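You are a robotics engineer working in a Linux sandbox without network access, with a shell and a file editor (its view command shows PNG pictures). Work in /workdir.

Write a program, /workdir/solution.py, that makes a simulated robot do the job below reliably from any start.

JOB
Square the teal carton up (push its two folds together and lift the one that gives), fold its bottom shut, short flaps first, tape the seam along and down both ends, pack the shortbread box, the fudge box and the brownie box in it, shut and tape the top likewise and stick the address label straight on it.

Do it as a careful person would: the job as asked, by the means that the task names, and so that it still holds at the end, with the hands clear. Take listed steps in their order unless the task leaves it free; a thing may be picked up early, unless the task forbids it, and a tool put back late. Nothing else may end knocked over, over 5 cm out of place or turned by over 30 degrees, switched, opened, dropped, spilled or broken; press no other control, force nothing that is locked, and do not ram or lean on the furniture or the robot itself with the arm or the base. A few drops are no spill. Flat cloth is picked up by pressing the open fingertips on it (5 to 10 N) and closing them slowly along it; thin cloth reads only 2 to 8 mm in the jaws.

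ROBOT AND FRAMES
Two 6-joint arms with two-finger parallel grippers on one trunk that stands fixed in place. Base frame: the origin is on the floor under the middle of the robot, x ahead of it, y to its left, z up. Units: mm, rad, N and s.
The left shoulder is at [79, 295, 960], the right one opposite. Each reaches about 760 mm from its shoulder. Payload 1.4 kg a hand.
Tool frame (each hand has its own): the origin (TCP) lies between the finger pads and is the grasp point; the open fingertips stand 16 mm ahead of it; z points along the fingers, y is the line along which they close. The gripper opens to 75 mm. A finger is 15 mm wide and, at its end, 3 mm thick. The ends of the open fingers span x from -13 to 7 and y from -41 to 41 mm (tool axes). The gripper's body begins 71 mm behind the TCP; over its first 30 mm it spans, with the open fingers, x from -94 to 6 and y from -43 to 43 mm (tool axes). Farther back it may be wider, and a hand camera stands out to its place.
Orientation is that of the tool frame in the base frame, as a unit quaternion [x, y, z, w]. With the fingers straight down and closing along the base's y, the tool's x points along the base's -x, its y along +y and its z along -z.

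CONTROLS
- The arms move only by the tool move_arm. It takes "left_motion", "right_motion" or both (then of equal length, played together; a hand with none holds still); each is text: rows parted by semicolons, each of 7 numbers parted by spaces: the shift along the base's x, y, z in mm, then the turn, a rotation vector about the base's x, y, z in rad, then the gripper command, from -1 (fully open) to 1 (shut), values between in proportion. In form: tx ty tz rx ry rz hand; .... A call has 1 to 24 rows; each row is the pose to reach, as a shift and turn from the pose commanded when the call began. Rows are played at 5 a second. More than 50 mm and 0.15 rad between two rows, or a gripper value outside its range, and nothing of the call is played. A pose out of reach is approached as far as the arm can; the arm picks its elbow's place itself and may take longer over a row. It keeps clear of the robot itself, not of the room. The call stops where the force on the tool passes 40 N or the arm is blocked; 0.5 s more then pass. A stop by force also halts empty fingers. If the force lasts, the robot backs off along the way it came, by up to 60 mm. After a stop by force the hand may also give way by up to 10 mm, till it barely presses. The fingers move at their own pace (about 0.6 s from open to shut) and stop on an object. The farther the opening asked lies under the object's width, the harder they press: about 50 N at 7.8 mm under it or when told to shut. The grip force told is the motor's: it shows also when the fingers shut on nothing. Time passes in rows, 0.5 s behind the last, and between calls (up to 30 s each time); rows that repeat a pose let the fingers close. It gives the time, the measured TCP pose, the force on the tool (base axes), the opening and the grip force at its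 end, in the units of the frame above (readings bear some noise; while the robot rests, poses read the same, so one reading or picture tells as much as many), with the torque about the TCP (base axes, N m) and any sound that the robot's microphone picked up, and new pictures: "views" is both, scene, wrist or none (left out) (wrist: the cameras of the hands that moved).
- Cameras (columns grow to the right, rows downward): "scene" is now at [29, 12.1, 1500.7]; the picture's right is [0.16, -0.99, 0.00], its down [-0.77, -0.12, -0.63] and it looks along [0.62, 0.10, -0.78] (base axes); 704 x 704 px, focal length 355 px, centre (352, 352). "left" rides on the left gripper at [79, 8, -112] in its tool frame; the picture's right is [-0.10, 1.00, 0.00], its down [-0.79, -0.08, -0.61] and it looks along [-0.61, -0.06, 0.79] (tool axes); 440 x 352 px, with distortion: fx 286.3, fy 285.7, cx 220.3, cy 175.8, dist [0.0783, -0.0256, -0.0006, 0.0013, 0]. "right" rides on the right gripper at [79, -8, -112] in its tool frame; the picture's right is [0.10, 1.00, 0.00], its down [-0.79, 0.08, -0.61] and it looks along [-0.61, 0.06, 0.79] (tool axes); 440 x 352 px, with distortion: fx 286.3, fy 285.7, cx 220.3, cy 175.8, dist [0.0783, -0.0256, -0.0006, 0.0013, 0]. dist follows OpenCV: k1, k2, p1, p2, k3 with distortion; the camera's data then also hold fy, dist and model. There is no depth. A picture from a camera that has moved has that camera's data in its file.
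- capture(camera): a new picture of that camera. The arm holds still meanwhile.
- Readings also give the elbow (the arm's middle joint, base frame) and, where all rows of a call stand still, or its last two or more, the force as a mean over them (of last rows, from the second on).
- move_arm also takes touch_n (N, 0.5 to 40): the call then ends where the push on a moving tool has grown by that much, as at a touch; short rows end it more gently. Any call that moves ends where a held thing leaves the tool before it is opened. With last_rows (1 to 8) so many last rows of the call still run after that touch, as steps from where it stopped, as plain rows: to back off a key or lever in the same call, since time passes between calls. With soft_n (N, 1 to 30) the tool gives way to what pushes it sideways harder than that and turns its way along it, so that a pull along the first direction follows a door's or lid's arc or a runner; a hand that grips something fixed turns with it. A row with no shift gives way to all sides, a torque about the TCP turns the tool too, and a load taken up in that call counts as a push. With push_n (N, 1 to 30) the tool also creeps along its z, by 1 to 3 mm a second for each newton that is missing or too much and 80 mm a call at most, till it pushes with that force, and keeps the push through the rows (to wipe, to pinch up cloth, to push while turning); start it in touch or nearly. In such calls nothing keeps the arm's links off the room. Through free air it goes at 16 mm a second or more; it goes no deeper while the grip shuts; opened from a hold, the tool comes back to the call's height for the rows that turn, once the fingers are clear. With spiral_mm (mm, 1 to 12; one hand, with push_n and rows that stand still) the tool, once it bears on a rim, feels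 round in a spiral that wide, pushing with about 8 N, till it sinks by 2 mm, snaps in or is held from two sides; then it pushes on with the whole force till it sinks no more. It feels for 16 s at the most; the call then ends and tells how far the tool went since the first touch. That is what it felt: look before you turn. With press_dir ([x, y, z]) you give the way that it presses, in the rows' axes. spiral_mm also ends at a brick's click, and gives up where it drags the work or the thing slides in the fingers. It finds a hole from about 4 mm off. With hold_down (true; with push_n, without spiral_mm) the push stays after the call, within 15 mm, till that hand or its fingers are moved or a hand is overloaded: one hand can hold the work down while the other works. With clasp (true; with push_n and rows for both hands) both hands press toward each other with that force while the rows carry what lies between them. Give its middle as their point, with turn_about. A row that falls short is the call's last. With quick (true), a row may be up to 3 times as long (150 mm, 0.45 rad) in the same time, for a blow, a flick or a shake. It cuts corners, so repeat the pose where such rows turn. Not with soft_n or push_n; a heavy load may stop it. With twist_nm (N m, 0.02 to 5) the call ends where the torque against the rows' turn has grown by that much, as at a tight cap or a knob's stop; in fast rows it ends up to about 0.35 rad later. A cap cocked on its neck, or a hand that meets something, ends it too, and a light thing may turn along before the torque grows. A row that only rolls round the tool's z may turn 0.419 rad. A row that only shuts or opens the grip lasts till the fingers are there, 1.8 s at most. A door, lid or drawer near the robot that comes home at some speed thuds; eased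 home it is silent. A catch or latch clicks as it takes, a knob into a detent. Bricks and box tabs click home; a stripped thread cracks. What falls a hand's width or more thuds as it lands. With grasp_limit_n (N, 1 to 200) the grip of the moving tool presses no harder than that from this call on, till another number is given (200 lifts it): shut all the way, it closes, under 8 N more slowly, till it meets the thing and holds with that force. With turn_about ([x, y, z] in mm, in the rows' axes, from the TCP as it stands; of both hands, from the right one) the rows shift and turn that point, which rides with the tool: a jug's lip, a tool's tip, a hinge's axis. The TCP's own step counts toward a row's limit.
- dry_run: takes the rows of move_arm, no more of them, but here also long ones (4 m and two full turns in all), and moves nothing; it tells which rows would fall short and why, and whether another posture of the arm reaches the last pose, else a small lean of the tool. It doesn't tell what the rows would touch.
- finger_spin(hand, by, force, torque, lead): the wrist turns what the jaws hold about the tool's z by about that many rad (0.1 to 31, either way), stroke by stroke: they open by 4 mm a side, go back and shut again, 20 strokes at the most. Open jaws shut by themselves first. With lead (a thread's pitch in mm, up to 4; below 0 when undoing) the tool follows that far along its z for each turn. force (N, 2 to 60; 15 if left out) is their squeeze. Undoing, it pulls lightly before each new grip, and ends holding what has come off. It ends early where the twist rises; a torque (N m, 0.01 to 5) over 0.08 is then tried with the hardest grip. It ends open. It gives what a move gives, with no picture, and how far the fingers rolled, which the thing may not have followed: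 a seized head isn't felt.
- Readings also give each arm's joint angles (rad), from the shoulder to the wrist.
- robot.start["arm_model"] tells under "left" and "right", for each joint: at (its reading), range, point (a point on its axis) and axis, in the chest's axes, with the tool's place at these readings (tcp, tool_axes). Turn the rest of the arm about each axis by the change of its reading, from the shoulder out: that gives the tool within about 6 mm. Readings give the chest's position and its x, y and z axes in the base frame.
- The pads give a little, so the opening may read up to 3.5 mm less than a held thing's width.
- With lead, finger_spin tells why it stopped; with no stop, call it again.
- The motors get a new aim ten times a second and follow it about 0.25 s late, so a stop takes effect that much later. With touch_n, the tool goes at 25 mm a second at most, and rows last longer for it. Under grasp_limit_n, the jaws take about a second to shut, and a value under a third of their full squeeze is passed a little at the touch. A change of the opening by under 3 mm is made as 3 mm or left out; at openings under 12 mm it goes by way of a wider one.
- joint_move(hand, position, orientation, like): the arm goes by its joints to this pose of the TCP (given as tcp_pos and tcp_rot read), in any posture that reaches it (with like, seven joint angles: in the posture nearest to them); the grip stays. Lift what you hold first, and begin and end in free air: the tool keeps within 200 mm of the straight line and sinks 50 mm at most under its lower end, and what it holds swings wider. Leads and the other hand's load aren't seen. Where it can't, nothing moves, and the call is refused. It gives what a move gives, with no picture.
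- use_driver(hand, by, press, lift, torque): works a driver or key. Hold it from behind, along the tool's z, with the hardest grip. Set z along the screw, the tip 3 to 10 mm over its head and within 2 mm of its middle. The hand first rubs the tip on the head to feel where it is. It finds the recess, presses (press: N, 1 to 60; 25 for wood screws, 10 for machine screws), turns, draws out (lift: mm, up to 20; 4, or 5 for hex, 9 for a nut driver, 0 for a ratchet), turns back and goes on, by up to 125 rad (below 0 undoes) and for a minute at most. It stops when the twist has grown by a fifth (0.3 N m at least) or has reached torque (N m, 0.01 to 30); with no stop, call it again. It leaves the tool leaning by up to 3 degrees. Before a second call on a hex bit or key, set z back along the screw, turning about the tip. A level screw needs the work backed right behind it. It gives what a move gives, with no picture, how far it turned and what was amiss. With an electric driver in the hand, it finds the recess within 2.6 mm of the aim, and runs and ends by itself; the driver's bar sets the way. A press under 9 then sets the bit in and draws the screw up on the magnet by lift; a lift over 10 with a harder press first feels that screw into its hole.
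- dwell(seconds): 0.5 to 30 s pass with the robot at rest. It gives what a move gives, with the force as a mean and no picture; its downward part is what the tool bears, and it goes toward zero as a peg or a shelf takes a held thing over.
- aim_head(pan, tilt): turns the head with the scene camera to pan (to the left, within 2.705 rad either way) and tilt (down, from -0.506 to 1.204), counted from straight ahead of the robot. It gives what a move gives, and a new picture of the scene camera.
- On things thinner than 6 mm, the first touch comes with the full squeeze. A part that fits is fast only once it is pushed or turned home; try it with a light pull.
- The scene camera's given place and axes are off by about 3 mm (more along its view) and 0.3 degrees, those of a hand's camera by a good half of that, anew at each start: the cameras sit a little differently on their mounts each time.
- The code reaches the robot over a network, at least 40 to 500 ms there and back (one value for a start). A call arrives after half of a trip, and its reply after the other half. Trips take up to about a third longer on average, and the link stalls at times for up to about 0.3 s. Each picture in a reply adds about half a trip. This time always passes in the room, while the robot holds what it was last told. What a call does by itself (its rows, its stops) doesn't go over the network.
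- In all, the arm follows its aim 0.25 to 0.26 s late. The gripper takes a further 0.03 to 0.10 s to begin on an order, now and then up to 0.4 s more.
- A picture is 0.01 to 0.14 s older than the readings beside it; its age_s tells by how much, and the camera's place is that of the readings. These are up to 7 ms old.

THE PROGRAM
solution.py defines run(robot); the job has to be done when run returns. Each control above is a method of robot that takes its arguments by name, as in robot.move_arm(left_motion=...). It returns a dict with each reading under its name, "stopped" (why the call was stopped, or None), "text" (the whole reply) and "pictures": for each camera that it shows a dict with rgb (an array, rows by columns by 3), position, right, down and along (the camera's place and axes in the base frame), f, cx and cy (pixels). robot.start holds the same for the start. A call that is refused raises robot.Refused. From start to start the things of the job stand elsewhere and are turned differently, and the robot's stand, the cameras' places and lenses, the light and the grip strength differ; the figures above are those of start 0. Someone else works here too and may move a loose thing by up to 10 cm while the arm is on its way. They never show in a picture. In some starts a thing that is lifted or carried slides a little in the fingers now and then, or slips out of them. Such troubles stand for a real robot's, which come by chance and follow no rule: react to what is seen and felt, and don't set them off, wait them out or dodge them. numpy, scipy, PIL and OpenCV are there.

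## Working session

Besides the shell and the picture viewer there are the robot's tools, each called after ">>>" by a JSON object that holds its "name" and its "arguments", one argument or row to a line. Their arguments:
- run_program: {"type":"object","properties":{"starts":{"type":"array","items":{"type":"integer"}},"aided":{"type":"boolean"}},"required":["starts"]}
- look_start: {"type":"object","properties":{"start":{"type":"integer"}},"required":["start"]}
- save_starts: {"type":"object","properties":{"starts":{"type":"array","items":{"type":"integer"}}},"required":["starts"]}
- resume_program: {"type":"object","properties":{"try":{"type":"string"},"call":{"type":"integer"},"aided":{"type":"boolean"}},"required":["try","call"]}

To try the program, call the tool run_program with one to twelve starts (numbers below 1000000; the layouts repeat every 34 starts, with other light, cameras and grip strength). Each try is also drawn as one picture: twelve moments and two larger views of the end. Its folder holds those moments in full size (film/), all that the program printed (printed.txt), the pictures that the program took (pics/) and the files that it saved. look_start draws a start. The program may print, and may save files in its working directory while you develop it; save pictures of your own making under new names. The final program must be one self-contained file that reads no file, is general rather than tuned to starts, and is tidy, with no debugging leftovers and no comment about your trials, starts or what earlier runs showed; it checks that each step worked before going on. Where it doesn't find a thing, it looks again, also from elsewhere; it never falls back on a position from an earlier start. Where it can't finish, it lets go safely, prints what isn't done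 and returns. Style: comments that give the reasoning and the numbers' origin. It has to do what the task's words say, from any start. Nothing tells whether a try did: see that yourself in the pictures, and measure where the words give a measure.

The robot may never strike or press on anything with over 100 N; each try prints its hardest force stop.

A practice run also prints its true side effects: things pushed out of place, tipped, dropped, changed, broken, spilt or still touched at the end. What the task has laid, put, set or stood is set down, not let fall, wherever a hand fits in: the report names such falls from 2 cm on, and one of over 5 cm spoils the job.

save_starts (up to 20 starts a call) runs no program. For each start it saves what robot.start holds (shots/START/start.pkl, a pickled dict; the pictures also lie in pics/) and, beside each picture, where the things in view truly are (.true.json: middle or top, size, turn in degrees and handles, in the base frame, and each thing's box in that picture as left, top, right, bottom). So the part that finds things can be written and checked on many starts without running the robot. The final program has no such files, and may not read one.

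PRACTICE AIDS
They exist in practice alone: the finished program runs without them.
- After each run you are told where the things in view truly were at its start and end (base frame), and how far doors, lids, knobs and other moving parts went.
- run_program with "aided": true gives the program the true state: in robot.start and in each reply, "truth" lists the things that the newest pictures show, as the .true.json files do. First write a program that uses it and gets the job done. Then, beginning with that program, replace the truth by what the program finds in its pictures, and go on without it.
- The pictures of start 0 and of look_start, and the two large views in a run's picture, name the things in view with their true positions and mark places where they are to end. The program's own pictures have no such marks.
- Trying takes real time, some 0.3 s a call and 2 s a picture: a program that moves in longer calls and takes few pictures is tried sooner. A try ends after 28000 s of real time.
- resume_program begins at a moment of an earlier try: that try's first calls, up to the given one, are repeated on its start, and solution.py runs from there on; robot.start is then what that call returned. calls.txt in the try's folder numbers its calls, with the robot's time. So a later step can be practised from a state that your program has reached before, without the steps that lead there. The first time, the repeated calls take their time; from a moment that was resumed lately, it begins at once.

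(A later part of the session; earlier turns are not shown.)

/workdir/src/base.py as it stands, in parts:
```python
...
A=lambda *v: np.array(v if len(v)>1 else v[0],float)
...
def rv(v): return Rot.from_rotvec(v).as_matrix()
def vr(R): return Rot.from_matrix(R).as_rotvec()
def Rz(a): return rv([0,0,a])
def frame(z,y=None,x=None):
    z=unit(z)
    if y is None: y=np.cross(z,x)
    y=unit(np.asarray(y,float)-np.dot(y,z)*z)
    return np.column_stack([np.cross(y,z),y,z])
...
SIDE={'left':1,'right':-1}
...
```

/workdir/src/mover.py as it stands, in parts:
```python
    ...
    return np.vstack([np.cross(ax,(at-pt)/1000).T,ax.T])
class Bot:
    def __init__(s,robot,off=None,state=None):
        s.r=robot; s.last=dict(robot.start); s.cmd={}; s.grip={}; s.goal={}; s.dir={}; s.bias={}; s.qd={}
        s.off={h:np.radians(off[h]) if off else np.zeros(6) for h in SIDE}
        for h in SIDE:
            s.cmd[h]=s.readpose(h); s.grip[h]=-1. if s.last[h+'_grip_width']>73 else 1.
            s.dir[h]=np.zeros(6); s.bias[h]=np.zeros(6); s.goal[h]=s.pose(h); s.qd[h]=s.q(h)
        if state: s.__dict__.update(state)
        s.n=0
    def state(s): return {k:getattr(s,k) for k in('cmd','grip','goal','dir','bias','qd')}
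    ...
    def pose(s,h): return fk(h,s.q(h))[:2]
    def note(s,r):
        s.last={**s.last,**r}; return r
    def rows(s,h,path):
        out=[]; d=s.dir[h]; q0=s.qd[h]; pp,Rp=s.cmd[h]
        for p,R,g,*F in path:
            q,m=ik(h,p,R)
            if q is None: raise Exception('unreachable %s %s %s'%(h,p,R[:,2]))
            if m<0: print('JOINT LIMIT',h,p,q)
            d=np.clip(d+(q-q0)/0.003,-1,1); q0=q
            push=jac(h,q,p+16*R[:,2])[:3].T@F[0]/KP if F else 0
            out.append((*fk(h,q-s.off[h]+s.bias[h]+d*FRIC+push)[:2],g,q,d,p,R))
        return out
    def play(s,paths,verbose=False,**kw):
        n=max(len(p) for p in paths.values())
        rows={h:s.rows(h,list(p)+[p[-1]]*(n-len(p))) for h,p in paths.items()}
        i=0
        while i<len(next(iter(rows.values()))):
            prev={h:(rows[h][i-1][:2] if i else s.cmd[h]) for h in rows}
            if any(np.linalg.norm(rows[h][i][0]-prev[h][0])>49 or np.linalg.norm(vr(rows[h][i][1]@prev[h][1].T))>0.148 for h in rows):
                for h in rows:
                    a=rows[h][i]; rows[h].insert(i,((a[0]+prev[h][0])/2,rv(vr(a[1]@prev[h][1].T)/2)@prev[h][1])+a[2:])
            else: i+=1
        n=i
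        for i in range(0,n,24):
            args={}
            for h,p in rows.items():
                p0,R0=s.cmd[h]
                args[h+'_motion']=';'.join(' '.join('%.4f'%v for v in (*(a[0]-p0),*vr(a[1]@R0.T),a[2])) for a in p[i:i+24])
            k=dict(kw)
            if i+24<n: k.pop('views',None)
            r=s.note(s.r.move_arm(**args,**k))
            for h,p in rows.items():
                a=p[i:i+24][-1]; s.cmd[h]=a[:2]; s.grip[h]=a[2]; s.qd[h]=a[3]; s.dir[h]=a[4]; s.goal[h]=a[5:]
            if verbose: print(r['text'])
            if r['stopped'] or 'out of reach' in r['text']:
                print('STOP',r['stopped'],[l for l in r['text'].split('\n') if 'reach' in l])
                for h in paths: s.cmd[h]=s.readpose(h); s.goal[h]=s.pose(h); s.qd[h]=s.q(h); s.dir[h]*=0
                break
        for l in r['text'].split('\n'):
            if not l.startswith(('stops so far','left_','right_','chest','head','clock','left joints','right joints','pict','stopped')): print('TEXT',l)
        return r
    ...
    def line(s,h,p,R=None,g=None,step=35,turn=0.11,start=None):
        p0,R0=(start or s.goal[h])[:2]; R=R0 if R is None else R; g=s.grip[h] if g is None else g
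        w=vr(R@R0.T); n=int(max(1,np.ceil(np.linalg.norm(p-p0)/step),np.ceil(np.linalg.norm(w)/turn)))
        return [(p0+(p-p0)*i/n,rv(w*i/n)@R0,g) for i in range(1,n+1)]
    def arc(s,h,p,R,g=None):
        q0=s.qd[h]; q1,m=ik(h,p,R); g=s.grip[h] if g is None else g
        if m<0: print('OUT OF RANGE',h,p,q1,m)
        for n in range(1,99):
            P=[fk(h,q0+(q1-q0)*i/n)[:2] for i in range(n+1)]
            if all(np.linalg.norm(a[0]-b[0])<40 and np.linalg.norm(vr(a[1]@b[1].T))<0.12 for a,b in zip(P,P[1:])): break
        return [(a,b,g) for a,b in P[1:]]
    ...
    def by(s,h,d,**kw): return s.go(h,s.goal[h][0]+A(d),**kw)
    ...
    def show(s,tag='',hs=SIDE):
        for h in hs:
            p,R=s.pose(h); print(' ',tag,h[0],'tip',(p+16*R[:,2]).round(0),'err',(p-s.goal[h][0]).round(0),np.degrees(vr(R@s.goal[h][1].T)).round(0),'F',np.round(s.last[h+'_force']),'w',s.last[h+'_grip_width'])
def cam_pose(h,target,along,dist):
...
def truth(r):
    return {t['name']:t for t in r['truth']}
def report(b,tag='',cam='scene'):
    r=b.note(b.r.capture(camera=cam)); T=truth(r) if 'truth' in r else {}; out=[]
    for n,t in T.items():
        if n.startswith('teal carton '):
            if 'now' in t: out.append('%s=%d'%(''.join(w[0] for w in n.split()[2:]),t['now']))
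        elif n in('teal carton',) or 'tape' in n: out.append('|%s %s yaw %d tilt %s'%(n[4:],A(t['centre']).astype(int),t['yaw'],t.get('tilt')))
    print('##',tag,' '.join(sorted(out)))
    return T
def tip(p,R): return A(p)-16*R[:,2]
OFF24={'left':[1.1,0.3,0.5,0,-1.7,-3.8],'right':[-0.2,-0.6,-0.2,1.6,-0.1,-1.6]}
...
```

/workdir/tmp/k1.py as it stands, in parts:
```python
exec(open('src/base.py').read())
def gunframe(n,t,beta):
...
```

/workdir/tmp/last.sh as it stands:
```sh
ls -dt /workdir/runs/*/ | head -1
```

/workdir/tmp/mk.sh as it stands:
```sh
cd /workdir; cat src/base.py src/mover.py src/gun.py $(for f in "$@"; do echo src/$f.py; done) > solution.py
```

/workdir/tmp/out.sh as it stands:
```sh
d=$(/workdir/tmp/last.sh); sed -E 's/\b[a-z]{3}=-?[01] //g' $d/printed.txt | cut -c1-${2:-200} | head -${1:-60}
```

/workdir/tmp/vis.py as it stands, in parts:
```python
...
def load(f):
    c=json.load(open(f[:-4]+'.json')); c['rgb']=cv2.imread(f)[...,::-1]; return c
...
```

View /workdir/tmp/s.png

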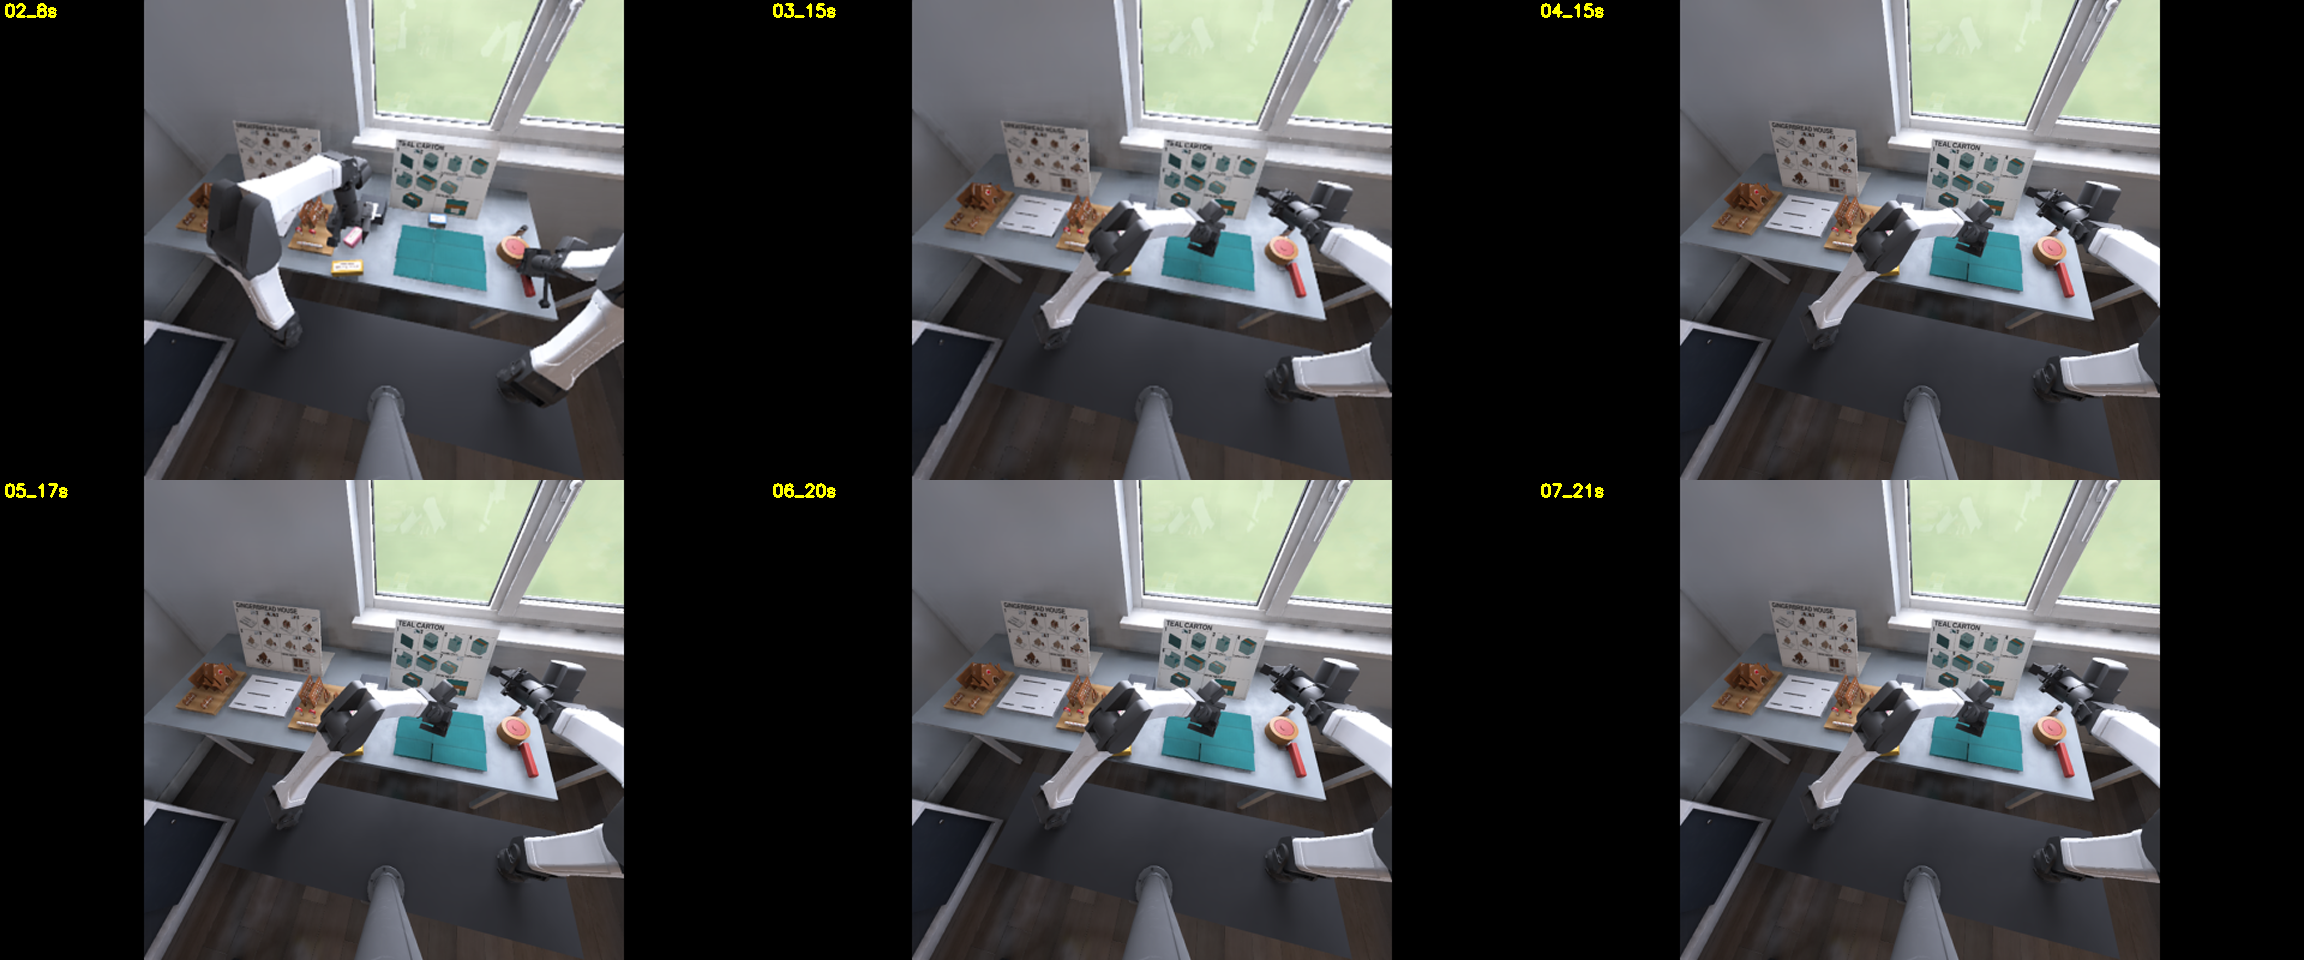

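```bash
cd /workdir; cat > src/sq.py <<'EOF'
D=np.radians
class Fr:
    def __init__(s,c,yaw): s.O=A(c[0],c[1],740); s.a=Rz(yaw)@X; s.U=np.cross(Z,s.a)
    def v(s,x,a,z): return x*s.U+a*s.a+z*Z
    def p(s,x,a,z): return s.O+s.v(x,a,z)
    def loc(s,p): d=p-s.O; return A(d@s.U,d@s.a,d[2])
    def hand(s,h,az,e,flat=True):
        "fingers point to azimuth az (from the carton's up, to the left), e below level; flat: jaws part in the upright plane"
        d=Rz(D(az))@s.U; z=d*np.cos(D(e))-Z*np.sin(D(e)); l=np.cross(Z,d)
        return frame(z,x=l*(SIDE[h] if flat is True else flat)) if flat else frame(z,y=l)
def tipat(b,h): p,R=b.pose(h); return p+16*R[:,2]
def seg(p0,p1,R0,R1,g,F0,F1,n):
    w=vr(R1@R0.T); out=[]
    for i in range(1,n+1):
        k=i/n; R=rv(w*k)@R0; out.append((tip(p0+(p1-p0)*k,R),R,g,A(F0)+(A(F1)-A(F0))*k))
    return out
def square(b,K):
    O3=A(0,0,0)
    Rl=K.hand('left',-15,60); Rr=K.hand('right',50,65,0)
    pl=K.p(-145,135,3); pr=K.p(25,170,7)
    b.play({'left':b.arc('left',tip(pl+80*Z,Rl),Rl,g=1),'right':b.arc('right',tip(pr+80*Z,Rr),Rr,g=1)})
    b.play({'left':seg(pl+80*Z,pl,Rl,Rl,1,O3,O3,7),'right':seg(pr+80*Z,pr,Rr,Rr,1,O3,O3,5)+seg(pr,pr,Rr,Rr,1,O3,-15*Z,4)}); b.show('down')
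    pe=K.p(-126,135,3)
    b.play({'left':seg(pl,pe,Rl,Rl,1,O3,O3,4)+seg(pe,pe,Rl,Rl,1,O3,7*K.U,3)}); b.show('edge'); report(b)
    path=[]
    for g in np.arange(3,41,4):
        d=K.v(np.sin(D(g)),0,np.cos(D(g))); r=K.v(np.cos(D(g)),0,-np.sin(D(g)))
        p=K.p(-51,135,3)-75*r; path.append((tip(p,Rl),Rl,1,6*r+2.5*d))
    b.play({'left':path}); b.show('lifted'); report(b); b.note(b.r.capture(camera='left'))
    Rw=K.hand('left',-20,32); p1=K.p(-100,110,18); p2=K.p(-66,80,8)
    b.play({'left':seg(p,p1,Rl,Rw,1,6*r,2*r,6)+seg(p1,p2,Rw,Rw,1,2*r,2*K.U,5)}); b.show('in'); report(b)
    p3=K.p(-66,80,4); Rp=K.hand('right',80,45); ps=K.p(-30,275,80)
    b.play({'left':seg(p2,p3,Rw,Rw,1,2*K.U,-12*Z,4)+seg(p3,p3,Rw,Rw,1,-12*Z,-12*Z,2),'right':[(tip(pr,Rr),Rr,1,-15*Z)]*3+seg(pr,pr,Rr,Rr,1,-15*Z,O3,3)})
    b.play({'right':seg(pr,pr+70*Z,Rr,Rr,1,O3,O3,3)+seg(pr+70*Z,ps,Rr,Rp,1,O3,O3,7)})
    up=Rw[:,1]*np.sign(Rw[2,1])
    b.play({'left':[(tip(p3,Rw)+up*37.5*k,Rw,1-2*k,-12*Z) for k in list(np.linspace(0,1,9))+[1,1]]}); b.show('spread'); report(b); b.note(b.r.capture(camera='left'))
    p4=K.p(-30,265,22); p5=K.p(-30,225,25)
    path=seg(ps,p4,Rp,Rp,1,O3,O3,4)+seg(p4,p5,Rp,Rp,1,O3,O3,3)
    for f0,f1 in ((15,50),(55,75),(80,101)):
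        for f in np.linspace(f0,f1,6):
            r=K.v(0,np.cos(D(f)),np.sin(D(f))); n=K.v(0,-np.sin(D(f)),np.cos(D(f)))
            path.append((tip(K.p(-30,105,3.5)+120*r-5*n,Rp),Rp,1,4*n))
        b.play({'right':path}); path=[]; b.show(f); report(b)
    b.by('right',K.v(0,60,0)); report(b); b.note(b.r.capture(camera='left'))
EOF
cat > src/e7.py <<'EOF'
def run(robot):
    b=Bot(robot,OFF24)
    t=truth(robot.start)['teal carton']; K=Fr(t['centre'],D(t['yaw']))
    square(b,K)
    pickle.dump(b.state(),open('state.pkl','wb'))
EOF
tmp/mk.sh sq e7
```

```text
(no output)
```

>>> {"name": "run_program", "arguments": {
  "starts": [24],
  "aided": true
}}

```text
start 24: the program ran to its end; ended at 27 s after 23 calls; force stops 0; side effects: oc carton back bottom is still touched; picture: runs/018_start24/film.png
truly, at the start (base frame, mm): teal carton middle [475.0, -55.0, 742.0], turned -90.0 degrees; shortbread box middle [335.0, 226.0, 759.0], turned 105.0 degrees; teal carton inside top [430.0, -55.0, 818.0], turned -90.0 degrees; fudge box middle [483.0, 241.0, 756.0], turned 157.0 degrees; brownie box middle [641.0, -105.0, 758.0], turned -86.0 degrees; address label middle [593.0, 195.0, 815.0], turned -90.0 degrees; teal carton back bottom flap middle [386.0, -205.0, 751.0], turned to 0.0 degrees (shut 90.0, open 0.0); teal carton front bottom flap middle [386.0, -55.0, 742.0], turned to 0.0 degrees (shut 90.0, open 0.0); teal carton left bottom flap middle [390.0, -25.0, 748.0], turned to 0.0 degrees (shut 90.0, open 0.0); teal carton back wall middle [475.0, -205.0, 751.0], turned to 178.0 degrees (shut 90.0, open 0.0); swirl lollipop middle [448.0, 408.0, 779.0], turned -90.0 degrees; peppermint stick middle [401.0, 408.0, 772.0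], turned 0.0 degrees; teal carton left wall middle [475.0, -25.0, 748.0], turned to 2.0 degrees (shut 90.0, open 0.0); teal carton back top flap middle [564.0, -205.0, 751.0], turned to 0.0 degrees (shut 90.0, open 0.0); green-dotted tree biscuit middle [555.0, 386.0, 783.0], turned 0.0 degrees; label feeder middle [631.0, 195.0, 777.0], turned -90.0 degrees
truly, at the end (base frame, mm): shortbread box middle [335.0, 226.0, 759.0], turned 105.0 degrees; teal carton inside top [522.0, -59.0, 855.0], turned -94.0 degrees; fudge box middle [483.0, 241.0, 756.0], turned 157.0 degrees; brownie box middle [695.0, -109.0, 758.0], turned -91.0 degrees; address label middle [593.0, 195.0, 815.0], turned -90.0 degrees; teal carton right bottom flap middle [452.0, -234.0, 793.0], turned to -1.4 degrees (shut 90.0, open 0.0); teal carton back bottom flap middle [453.0, -204.0, 804.0], turned to -2.8 degrees (shut 90.0, open 0.0); teal carton right wall middle [534.0, -241.0, 774.0], turned to 2.7 degrees (shut 90.0, open 0.0); teal carton back wall middle [538.0, -210.0, 781.0], turned to 177.3 degrees (shut 90.0, open 0.0); teal carton front bottom flap middle [461.0, -54.0, 791.0], turned to -0.0 degrees (shut 90.0, open 0.0); teal carton left bottom flap middle [469.0, -25.0, 797.0], turned to 0.0 degrees (shut 90.0, open 0.0); red tape gun middle [504.0, -428.0, 769.0], turned 5.0 degrees; teal carton back top flap middle [624.0, -217.0, 760.0], turned to -0.3 degrees (shut 90.0, open 0.0); teal carton left wall middle [551.0, -31.0, 778.0], turned to 2.7 degrees (shut 90.0, open 0.0); teal carton left top flap middle [633.0, -37.0, 758.0], turned to -0.3 degrees (shut 90.0, open 0.0); carton leaflet middle [818.0, -77.0, 873.0], turned -91.0 degrees
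truly, parts that move: teal carton back bottom flap turns from 90 (shut) to 0 (open) degrees: 0 at the start, -14.6 to 0 on the way, -2.8 at the end; teal carton front bottom flap turns from 90 (shut) to 0 (open) degrees: 0 at the start, 0 to 0 on the way, -0 at the end; teal carton left bottom flap turns from 90 (shut) to 0 (open) degrees: 0 at the start, 0 to 0 on the way, 0 at the end; teal carton back wall turns from 90 (shut) to 0 (open) degrees: 178 at the start, 177.3 to 178 on the way, 177.3 at the end; teal carton left wall turns from 90 (shut) to 0 (open) degrees: 2 at the start, 2 to 2.7 on the way, 2.7 at the end; teal carton back top flap turns from 90 (shut) to 0 (open) degrees: 0 at the start, -0.3 to 0 on the way, -0.3 at the end; teal carton front top flap turns from 90 (shut) to 0 (open) degrees: 0 at the start, 0 to 0.8 on the way, 0.8 at the end; teal carton left top flap turns from 90 (shut) to 0 (open) degrees: 0 at the start, -0.3 to 0 on the way, -0.3 at the end
8 -3.06]
JOINT LIMIT right [ 443.04 -222.63  863.32] [-0.1   0.36  2.1   0.61  0.78 -3.03]
JOINT LIMIT right [ 443.04 -214.94  866.65] [-0.07  0.35  2.1   0.59  0.78 -3.  ]
JOINT LIMIT right [ 443.04 -207.03  869.43] [-0.05  0.33  2.11  0.57  0.78 -2.96]
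STOP None ['right hand out of reach, approached as far as the arm can: row 1 (row 1: joint 6 at its end (1 is at the shoulder); short by 7.0 mm and 0.105 rad)']
TEXT right hand out of reach, approached as far as the arm can: row 1 (row 1: joint 6 at its end (1 is at the shoulder); short by 7.0 mm and 0.105 rad)
  75.0 l tip [ 406. -159.  769.] err [-21. -16.  -6.] [ 1.  2. -4.] F [-6.  0. 11.] w 74.0
  75.0 r tip [ 465. -280.  814.] err [0. 0. 0.] [0. 0. 0.] F [ 3. -1. -2.] w 0.0
##  bbf=-2 btf=0 bw=177 fbf=0 ftf=0 lbf=0 ltf=0 lw=2 rbf=-1 |tape gun [ 504 -428  769] yaw 5 tilt 0
JOINT LIMIT right [ 443.04 -196.9   872.12] [-0.02  0.32  2.12  0.55  0.77 -2.92]
JOINT LIMIT right [ 443.04 -188.24  873.69] [ 0.01  0.31  2.12  0.52  0.77 -2.88]
JOINT LIMIT right [ 443.04 -179.49  874.63] [ 0.04  0.31  2.13  0.5   0.76 -2.84]
JOINT LIMIT right [ 443.04 -170.69  874.92] [ 0.07  0.3   2.14  0.47  0.76 -2.81]
JOINT LIMIT right [ 443.04 -161.9   874.56] [ 0.09  0.3   2.14  0.44  0.75 -2.77]
JOINT LIMIT right [ 443.04 -153.15  873.56] [ 0.12  0.3   2.15  0.41  0.74 -2.74]
STOP None ['right hand out of reach, approached as far as the arm can: row 1 (row 1: joint 6 at its end (1 is at the shoulder); short by 13.0 mm and 0.105 rad)']
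TEXT right hand out of reach, approached as far as the arm can: row 1 (row 1: joint 6 at its end (1 is at the shoulder); short by 13.0 mm and 0.105 rad)
  101.0 l tip [ 406. -159.  770.] err [-21. -16.  -6.] [ 1.  2. -4.] F [-7.  0. 11.] w 74.0
  101.0 r tip [ 464. -278.  813.] err [0. 0. 0.] [0. 0. 0.] F [ 7. -4. -2.] w 0.0
##  bbf=-2 btf=0 bw=177 fbf=0 ftf=0 lbf=0 ltf=0 lw=2 rbf=-1 |tape gun [ 504 -428  769] yaw 5 tilt 0
JOINT LIMIT right [ 459.26 -317.47  825.66] [-0.23  0.41  2.08  0.44  0.67 -2.19]
JOINT LIMIT right [ 459.26 -347.47  825.66] [-0.32  0.45  2.02  0.54  0.69 -2.3 ]
STOP None ['right hand out of reach, approached as far as the arm can: row 1 (row 1: joint 6 at its end (1 is at the shoulder); short by 31.0 mm and 0.017 rad)']
TEXT right hand out of reach, approached as far as the arm can: row 1 (row 1: joint 6 at its end (1 is at the shoulder); short by 31.0 mm and 0.017 rad)
##  bbf=-2 btf=0 bw=177 fbf=0 ftf=0 lbf=0 ltf=0 lw=2 rbf=-1 |tape gun [ 504 -428  769] yaw 5 tilt 0
```

```bash
cd /workdir; tmp/out.sh 40 170
```

```text
  down l tip [ 328. -190.  745.] err [-2. -0.  2.] [-0. -0. -0.] F [0. 0. 0.] w 0.0
  down r tip [ 498. -226.  754.] err [-2. -1.  7.] [0. 0. 0.] F [-2.  0. 21.] w 0.0
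  edge l tip [ 355. -189.  745.] err [6. 1. 2.] [-0. -1.  0.] F [-5. -4. -0.] w 0.0
  edge r tip [ 498. -226.  754.] err [-2. -1.  7.] [0. 0. 0.] F [-2. -1. 21.] w 0.0
##  bw=178 lw=2 | carton [475 -55 745] yaw -90 tilt 2 |tape gun [ 504 -428  769] yaw 5 tilt 0
  lifted l tip [ 365. -181.  767.] err [ -1.   9. -23.] [1. 2. 1.] F [-5.  1. -2.] w 0.0
  lifted r tip [ 502. -225.  754.] err [ 2. -0.  7.] [ 0. -1.  0.] F [-2. -1. 21.] w 0.0
##  bbf=-14 bw=178 lw=2 | carton [490 -53 746] yaw -93 tilt 2 |tape gun [ 504 -428  769] yaw 5 tilt 0
  in l tip [ 388. -150.  745.] err [-20. -14.  -3.] [-0.  1. -3.] F [-9. -4.  1.] w 0.0
  in r tip [ 512. -226.  754.] err [12. -1.  7.] [ 0. -3. -0.] F [-1. -1. 18.] w 0.0
##  bbf=-3 bw=178 lw=2 |tape gun [ 504 -428  769] yaw 5 tilt 0
JOINT LIMIT right [ 463.77 -294.17  830.91] [-0.17  0.39  2.1   0.4   0.66 -2.12]
JOINT LIMIT right [ 456.64 -310.06  830.9 ] [-0.27  0.43  2.07  0.53  0.74 -2.57]
JOINT LIMIT right [ 449.75 -325.73  831.03] [-0.36  0.51  1.98  0.72  0.77 -3.04]
JOINT LIMIT right [ 443.04 -341.14  831.31] [-0.44  0.61  1.86  0.92  0.75  2.78]
STOP None ['right hand out of reach, approached as far as the arm can: row 12 (row 12: joint 6 at its end (1 is at the shoulder); short by 12.0 mm and 0.157 rad)']
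TEXT right hand out of reach, approached as far as the arm can: row 12 (row 12: joint 6 at its end (1 is at the shoulder); short by 12.0 mm and 0.157 rad)
  spread l tip [ 405. -159.  769.] err [-22. -16.  -7.] [ 1.  2. -4.] F [-7. -0. 11.] w 74.0
  spread r tip [ 466. -282.  814.] err [0. 0. 0.] [0. 0. 0.] F [ 4.  0. -1.] w 0.0
##  bbf=-2 bw=177 lw=2 |tape gun [ 504 -428  769] yaw 5 tilt 0
JOINT LIMIT right [ 443.04 -338.64  816.81] [-0.43  0.64  1.88  0.87  0.75  2.79]
JOINT LIMIT right [ 443.04 -336.14  802.31] [-0.42  0.68  1.89  0.81  0.75  2.8 ]
JOINT LIMIT right [ 443.04 -333.64  787.81] [-0.42  0.71  1.91  0.76  0.76  2.8 ]
JOINT LIMIT right [ 443.04 -331.14  773.31] [-0.41  0.75  1.92  0.71  0.76  2.81]
JOINT LIMIT right [ 443.04 -317.81  774.31] [-0.38  0.73  1.96  0.66  0.77  2.86]
JOINT LIMIT right [ 443.04 -304.48  775.31] [-0.34  0.7   1.99  0.61  0.77  2.91]
JOINT LIMIT right [ 443.04 -291.14  776.31] [-0.3   0.68  2.03  0.56  0.78  2.96]
JOINT LIMIT right [ 443.04 -288.35  781.04] [-0.29  0.67  2.03  0.56  0.78  2.97]
JOINT LIMIT right [ 443.04 -284.28  795.13] [-0.28  0.62  2.04  0.59  0.78  2.99]
JOINT LIMIT right [ 443.04 -278.52  808.62] [-0.27  0.57  2.05  0.61  0.78  3.01]
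JOINT LIMIT right [ 443.04 -271.16  821.3 ] [-0.24  0.53  2.05  0.63  0.78  3.04]
JOINT LIMIT right [ 443.04 -262.31  833.  ] [-0.22  0.48  2.06  0.64  0.78  3.08]
JOINT LIMIT right [ 443.04 -252.11  843.53] [-0.19  0.44  2.07  0.64  0.79  3.12]
STOP None ['right hand out of reach, approached as far as the arm can: row 1 (row 1: joint 6 at its end (1 is at the shoulder); short by 8.0 mm and 0.105 rad)']
TEXT right hand out of reach, approached as far as the arm can: row 1 (row 1: joint 6 at its end (1 is at the shoulder); short by 8.0 mm and 0.105 rad)
  50.0 l tip [ 406. -159.  769.] err [-21. -16.  -6.] [ 1.  2. -4.] F [-6.  1. 12.] w 74.0
  50.0 r tip [ 466. -281.  814.] err [0. 0. 0.] [0. 0. 0.] F [-1.  0.  0.] w 0.0
##  bbf=-2 bw=177 lw=2 |tape gun [ 504 -428  769] yaw 5 tilt 0
JOINT LIMIT right [ 443.04 -244.07  850.24] [-0.16  0.42  2.08  0.63  0.79 -3.12]
JOINT LIMIT right [ 443.04 -237.23  855.1 ] [-0.14  0.4   2.08  0.63  0.78 -3.09]
```

```bash
cd /workdir; python3 - <<'EOF'
s=open('src/mover.py').read()
s=s.replace("if m<0: print('JOINT LIMIT',h,p,q)","if m<0: raise Exception('JOINT LIMIT %s %s %s'%(h,p,q))")
s=s.replace("""        for h in hs:
            p,R=s.pose(h); print(' ',tag,h[0],'tip',(p+16*R[:,2]).round(0),'err',(p-s.goal[h][0]).round(0),np.degrees(vr(R@s.goal[h][1].T)).round(0),'F',np.round(s.last[h+'_force']),'w',s.last[h+'_grip_width'])""",
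"""        o=str(tag)
        for h in hs:
            p,R=s.pose(h); o+=' %s %s e%s F%s'%(h[0].upper(),I(p+16*R[:,2]),I(p-s.goal[h][0]),I(s.last[h+'_force']))
        print(o)""")
s=s.replace("class Bot:","I=lambda v: ','.join('%d'%round(x) for x in v)\nclass Bot:")
s=s.replace("""if 'now' in t: out.append('%s=%d'%(''.join(w[0] for w in n.split()[2:]),t['now']))""","""if 'now' in t and abs(t['now'])>1.5: out.append('%s=%d'%(''.join(w[0] for w in n.split()[2:]),t['now']))""")
s=s.replace("""elif n in('teal carton',) or 'tape' in n: out.append('|%s %s yaw %d tilt %s'%(n[4:],A(t['centre']).astype(int),t['yaw'],t.get('tilt')))""","""elif n in('teal carton',) or ('tape' in n and 'gun' not in n): out.append('|%s %s y%d t%s'%(n[4:],I(t['centre']),t['yaw'],t.get('tilt')))""")
s=s.replace("print('TEXT',l)","print('TEXT',l[:150])")
s=s.replace("print('STOP',r['stopped'],[l for l in r['text'].split('\\n') if 'reach' in l])","print('STOP',(r['stopped'] or '')[:110])")
open('src/mover.py','w').write(s)
s=open('src/sq.py').read()
s=s.replace("Rr=K.hand('right',50,65,0)","Rr=K.hand('right',0,75,0)").replace("pr=K.p(25,170,7)","pr=K.p(25,135,7)")
s=s.replace("Rr,g=1)","Rr,g=-1)").replace("Rr,Rr,1,","Rr,Rr,-1,").replace("Rr),Rr,1,","Rr),Rr,-1,").replace("Rp=K.hand('right',80,45)","Rp=K.hand('right',80,45,1)")
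s=s.replace("1,6*r+2.5*d))","1,6*K.U+3*Z))").replace("Rl,Rw,1,6*r,2*r,6)+seg(p1,p2,Rw,Rw,1,2*r,2*K.U,5)","Rl,Rw,1,6*K.U+3*Z,2*K.U,6)+seg(p1,p2,Rw,Rw,1,2*K.U,2*K.U,5)")
open('src/sq.py','w').write(s)
EOF
tmp/mk.sh sq e7
```

```text
(no output)
```

>>> {"name": "run_program", "arguments": {
  "starts": [24],
  "aided": true
}}

```text
start 24: the program ran to its end; ended at 30 s after 23 calls; force stops 0; side effects: oc carton left bottom is still touched; oc carton front bottom is still touched; picture: runs/019_start24/film.png
truly, at the start (base frame, mm): teal carton middle [475.0, -55.0, 742.0], turned -90.0 degrees; shortbread box middle [335.0, 226.0, 759.0], turned 105.0 degrees; teal carton inside top [430.0, -55.0, 818.0], turned -90.0 degrees; fudge box middle [483.0, 241.0, 756.0], turned 157.0 degrees; brownie box middle [641.0, -105.0, 758.0], turned -86.0 degrees; address label middle [593.0, 195.0, 815.0], turned -90.0 degrees; teal carton back bottom flap middle [386.0, -205.0, 751.0], turned to 0.0 degrees (shut 90.0, open 0.0); teal carton front bottom flap middle [386.0, -55.0, 742.0], turned to 0.0 degrees (shut 90.0, open 0.0); teal carton left bottom flap middle [390.0, -25.0, 748.0], turned to 0.0 degrees (shut 90.0, open 0.0); teal carton back wall middle [475.0, -205.0, 751.0], turned to 178.0 degrees (shut 90.0, open 0.0); swirl lollipop middle [448.0, 408.0, 779.0], turned -90.0 degrees; peppermint stick middle [401.0, 408.0, 772.0], turned 0.0 degrees; teal carton left wall middle [475.0, -25.0, 748.0], turned to 2.0 degrees (shut 90.0, open 0.0); teal carton back top flap middle [564.0, -205.0, 751.0], turned to 0.0 degrees (shut 90.0, open 0.0); green-dotted tree biscuit middle [555.0, 386.0, 783.0], turned 0.0 degrees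; label feeder middle [631.0, 195.0, 777.0], turned -90.0 degrees
truly, at the end (base frame, mm): teal carton middle [495.0, -5.0, 742.0], turned -81.0 degrees; shortbread box middle [335.0, 226.0, 759.0], turned 105.0 degrees; fudge box middle [483.0, 241.0, 756.0], turned 157.0 degrees; address label middle [593.0, 195.0, 815.0], turned -90.0 degrees; teal carton right bottom flap middle [432.0, -158.0, 809.0], turned to -0.4 degrees (shut 90.0, open 0.0); teal carton right wall middle [516.0, -145.0, 809.0], turned to 61.9 degrees (shut 90.0, open 0.0); teal carton front bottom flap middle [407.0, -18.0, 742.0], turned to -0.0 degrees (shut 90.0, open 0.0); teal carton back bottom flap middle [421.0, -87.0, 893.0], turned to -22.9 degrees (shut 90.0, open 0.0); teal carton back wall middle [506.0, -75.0, 878.0], turned to 118.1 degrees (shut 90.0, open 0.0); teal carton left bottom flap middle [400.0, 55.0, 812.0], turned to -3.7 degrees (shut 90.0, open 0.0); teal carton right top flap middle [600.0, -132.0, 809.0], turned to 0.9 degrees (shut 90.0, open 0.0); teal carton left wall middle [484.0, 66.0, 811.0], turned to 61.9 degrees (shut 90.0, open 0.0); teal carton back top flap middle [593.0, -62.0, 878.0], turned to 0.2 degrees (shut 90.0, open 0.0); teal carton front top flap middle [583.0, 8.0, 742.0], turned to 0.4 degrees (shut 90.0, open 0.0); teal carton left top flap middle [568.0, 78.0, 811.0], turned to -0.5 degrees (shut 90.0, open 0.0); red tape gun middle [508.0, -407.0, 769.0], turned 3.0 degrees
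truly, parts that move: teal carton back bottom flap turns from 90 (shut) to 0 (open) degrees: 0 at the start, -45.6 to 0.3 on the way, -22.9 at the end; teal carton front bottom flap turns from 90 (shut) to 0 (open) degrees: 0 at the start, -5.1 to 0.6 on the way, -0 at the end; teal carton left bottom flap turns from 90 (shut) to 0 (open) degrees: 0 at the start, -3.7 to 0 on the way, -3.7 at the end; teal carton back wall turns from 90 (shut) to 0 (open) degrees: 178 at the start, 109.4 to 178 on the way, 118.1 at the end; teal carton left wall turns from 90 (shut) to 0 (open) degrees: 2 at the start, 2 to 70.6 on the way, 61.9 at the end; teal carton back top flap turns from 90 (shut) to 0 (open) degrees: 0 at the start, 0 to 0.2 on the way, 0.2 at the end; teal carton front top flap turns from 90 (shut) to 0 (open) degrees: 0 at the start, 0 to 2.2 on the way, 0.4 at the end; teal carton left top flap turns from 90 (shut) to 0 (open) degrees: 0 at the start, -0.5 to 0 on the way, -0.5 at the end
down L 327,-192,746 e-3,-2,3 F0,0,1 R 499,-196,756 e-1,-6,9 F-2,-2,21
edge L 355,-187,745 e6,3,2 F-9,10,0 R 499,-197,756 e-1,-7,9 F-2,-2,21
##  bw=178 lw=2 | carton 475,-55,742 y-90 t0
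STOP 
TEXT left hand out of reach, approached as far as the arm can: row 6 (row 6: the arm would meet the other arm; short by 8.0 mm and 0.0 rad)
lifted L 357,-188,761 e0,0,0 F-4,-1,-6 R 500,-196,756 e0,-6,9 F-2,-2,21
##  bbf=-10 bw=178 lw=2 | carton 475,-55,742 y-90 t0
STOP 
TEXT left hand out of reach, approached as far as the arm can: row 2 (row 2: the arm would meet the other arm; short by 35.0 mm and 0.105 rad)
in L 377,-191,796 e0,0,0 F-4,-11,-2 R 501,-196,755 e1,-6,8 F-2,-3,21
##  bbf=-40 bw=178 lw=2
spread L 445,-120,778 e17,21,2 F-5,2,4 R 445,-334,822 e0,-4,2 F-5,3,0
##  bbf=-45 bw=153 fbf=-5 ftf=2 lw=26 rw=26 | carton 519,-51,745 y-97 t2
50.0 L 445,-120,775 e17,22,-1 F-3,1,4 R 442,-230,839 e-2,10,7 F6,-4,-1
##  bbf=-23 bw=128 lw=51 rw=51 | carton 519,-51,742 y-97 t0
75.0 L 446,-118,775 e18,23,-1 F-2,2,4 R 446,-198,855 e1,-2,-3 F3,-5,-2
##  bbf=-23 bw=112 lw=67 rbf=-7 rw=67 | carton 519,-47,742 y-96 t1
101.0 L 454,-105,775 e26,36,-1 F-2,4,6 R 461,-159,852 e15,-16,-10 F12,-10,-2
##  bbf=-22 bw=109 lw=70 rbf=-12 rw=70 | carton 496,-5,742 y-82 t0
##  bbf=-22 bw=118 lbf=-3 lw=61 rw=61 | carton 495,-5,742 y-81 t0
```

```bash
cd /workdir; cat > tmp/lay.py <<'EOF'
import json,glob,pickle,numpy as np,cv2
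exec(open('src/base.py').read())
L={}
for n in range(34):
    T={}
    for f in glob.glob(f'shots/{n}/pics/*.true.json'):
        for t in json.load(open(f))['things']: T[t['name']]=t
    L[n]=T
pickle.dump(L,open('tmp/layouts.pkl','wb'))
s=0.27; W,H=int(1080*s),int(560*s); ims=[]
def px(p): return (int((450-p[1])*s),int((830-p[0])*s))
def rectp(im,c,yaw,sz,col,off=(0,0)):
    R=Rz(np.radians(yaw))[:2,:2]; P=[A(c[:2])+R@(A(off)+A(i*sz[0]/2,j*sz[1]/2)) for i,j in((1,1),(1,-1),(-1,-1),(-1,1))]
    cv2.fillPoly(im,[np.array([px(p) for p in P])],col)
col={'shortbread box':(0,200,255),'fudge box':(180,100,255),'brownie box':(255,100,0),'label feeder':(60,60,60),'red tape gun':(0,0,200),'carton leaflet':(150,150,150),'address label':(255,255,255)}
for n,T in L.items():
    im=np.full((H,W,3),215,'uint8')
    c=T.get('teal carton')
    if c: rectp(im,c['centre'],c['yaw'],(360,251),(140,130,0),(75,0))
    for k,v in col.items():
        if k in T: rectp(im,T[k]['centre'],T[k]['yaw'],T[k]['size'],v)
    cv2.putText(im,str(n),(2,14),0,0.5,(0,0,0),1); cv2.rectangle(im,(0,0),(W-1,H-1),(0,0,0)); cv2.circle(im,px((475,0)),2,(0,0,0),-1); ims.append(im)
ims+=[ims[0]*0]
cv2.imwrite('tmp/s.png',np.vstack([np.hstack(ims[i:i+5]) for i in range(0,35,5)]))
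for k in('teal carton','red tape gun','label feeder','brownie box','fudge box','shortbread box','carton leaflet'):
    V=A([T[k]['centre'][:2]+[T[k]['yaw']] for T in L.values() if k in T]); print(k,len(V),V.min(0),V.max(0))
V=A([np.r_[A(T['red tape gun']['centre'][:2])-T['label feeder']['centre'][:2],T['red tape gun']['yaw'],T['label feeder']['yaw']] for T in L.values() if 'red tape gun' in T and 'label feeder' in T]); print(V.min(0),V.max(0))
EOF
python3 tmp/lay.py
```

```text
teal carton 24 [ 329. -224. -104.] [522.  -3. -54.]
red tape gun 2 [ 417. -428.    2.] [ 504. -335.    5.]
label feeder 7 [526.  86. -99.] [631. 248. -84.]
brownie box 34 [ 470. -241.  -97.] [710.  81.  94.]
fudge box 34 [ 281.  -51. -162.] [574. 241. 176.]
shortbread box 34 [ 249.  -24. -173.] [458. 251. 176.]Traceback (most recent call last):
  File "/workdir/tmp/lay.py", line 26, in <module>
    V=A([T[k]['centre'][:2]+[T[k]['yaw']] for T in L.values() if k in T]); print(k,len(V),V.min(0),V.max(0))
                                                                                          ~~~~~^^^
    return umr_minimum(a, axis, None, out, keepdims, initial, where)
ValueError: zero-size array to reduction operation minimum which has no identity
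```

View /workdir/tmp/s.png

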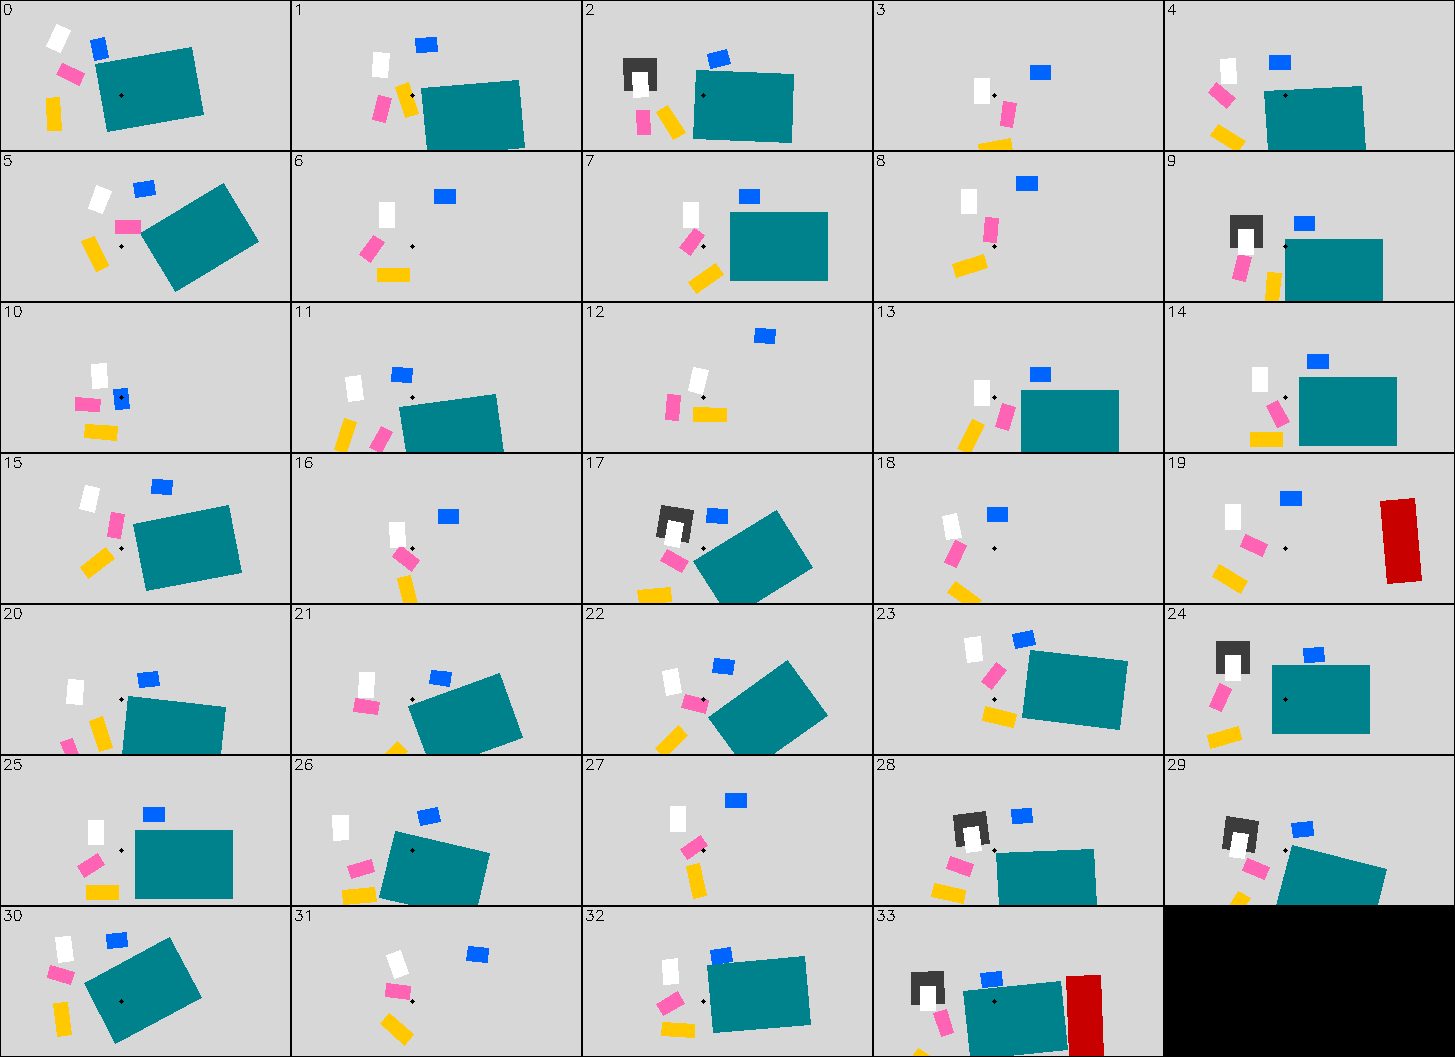

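```bash
cd /workdir; cat >> src/mover.py <<'EOF'
class Count:
    def __init__(s,r,n=0): s.r=r; s.n=n; s.start=r.start; s.Refused=r.Refused
    def __getattr__(s,k):
        def f(**kw): s.n+=1; return getattr(s.r,k)(**kw)
        return f
def mark(b,name,**ctx):
    pickle.dump((b.r.n,b.state(),{k:v for k,v in b.last.items() if k.startswith(('left_','right_'))},ctx),open('mark_%s.pkl'%name,'wb')); print('MARK',name,b.r.n)
MARK=None
def begin(robot,off):
    if MARK is None: return Bot(Count(robot),off),{}
    n,st,last,ctx=pickle.loads(MARK); r=Count(robot,n); r.start={**last,**robot.start}
    return Bot(r,off,st),ctx
EOF
cat > tmp/mk.sh <<'EOF'
#!/bin/bash
# mk.sh [-m markfile] parts...
cd /workdir; M=""; if [ "$1" = "-m" ]; then M=$2; shift 2; fi
cat src/base.py src/mover.py src/gun.py $(for f in "$@"; do echo src/$f.py; done) > solution.py
if [ -n "$M" ]; then python3 -c "print('MARK=%r'%open('$M','rb').read())" >> solution.py; fi
EOF
python3 - <<'EOF'
s=open('src/sq.py').read()
s=s.replace("Rr=K.hand('right',0,75,0)","Rr=K.hand('right',45,65,0)").replace("pr=K.p(25,135,7)","pr=K.p(60,125,7)").replace("135,3)","125,3)")
i=s.index("    p4=K.p(-30,265,22)")
s=s[:i]+'''    T=report(b); t=T['teal carton']; K=Fr(t['centre'],D(t['yaw']))
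    p4=K.p(-60,265,22); p5=K.p(-60,225,25)
    path=seg(ps,p4,Rp,Rp,1,O3,O3,4)+seg(p4,p5,Rp,Rp,1,O3,O3,3)
    def swing(f0,f1,x,R0,R1):
        path=[]; n=int(abs(f1-f0)/6)+2
        for k in np.linspace(0,1,n):
            f=f0+(f1-f0)*k; R=rv(vr(R1@R0.T)*k)@R0
            r=K.v(0,np.cos(D(f)),np.sin(D(f))); n=K.v(0,-np.sin(D(f)),np.cos(D(f)))
            path.append((tip(K.p(x,105,3.5)+120*r-5*n,R),R,1,4*n))
        return path
    b.play({'right':path+swing(15,58,-60,Rp,Rp)}); b.show(58); report(b)
    pl=b.goal['left'][0]; Rq=K.hand('left',-10,40,0); p6=K.p(-150,60,50); p7=K.p(-150,10,35); p8=K.p(-40,10,6)
    path=[(pl,Rw,-1,O3)]*2+b.line('left',tip(K.p(-66,75,15),Rw),g=1,step=10)+seg(K.p(-66,75,15),p6,Rw,Rw,1,O3,O3,4)+seg(p6,p7,Rw,Rq,-1,O3,O3,14)
    b.play({'left':path+seg(p7,p8+20*Z,Rq,Rq,-1,O3,O3,4)+seg(p8+20*Z,p8,Rq,Rq,-1,O3,O3,3)+seg(p8,p8,Rq,Rq,-1,O3,-14*Z,3)}); b.show('repin'); report(b)
    b.play({'right':swing(58,101,-60,Rp,Rp)}); b.show(101); report(b)
    b.by('right',K.v(0,60,0)); report(b); b.note(b.r.capture(camera='left'))
    b.play({'left':seg(p8,p8,Rq,Rq,-1,-14*Z,O3,3)+seg(p8,p7,Rq,Rq,-1,O3,O3,4)}); b.by('left',K.v(-20,-100,100)); b.by('right',K.v(-50,60,100))
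    T=report(b); t=T['teal carton']; K=Fr(t['centre'],D(t['yaw'])); return K
'''
s=s.replace("ps=K.p(-30,275,80)","ps=K.p(-60,275,80)")
open('src/sq.py','w').write(s)
EOF
cat > src/e7.py <<'EOF'
def run(robot):
    b,_=begin(robot,OFF24)
    t=truth(robot.start)['teal carton']; K=Fr(t['centre'],D(t['yaw']))
    K=square(b,K)
    mark(b,'sq',K=K.__dict__)
EOF
tmp/mk.sh sq e7
```

```text
(no output)
```

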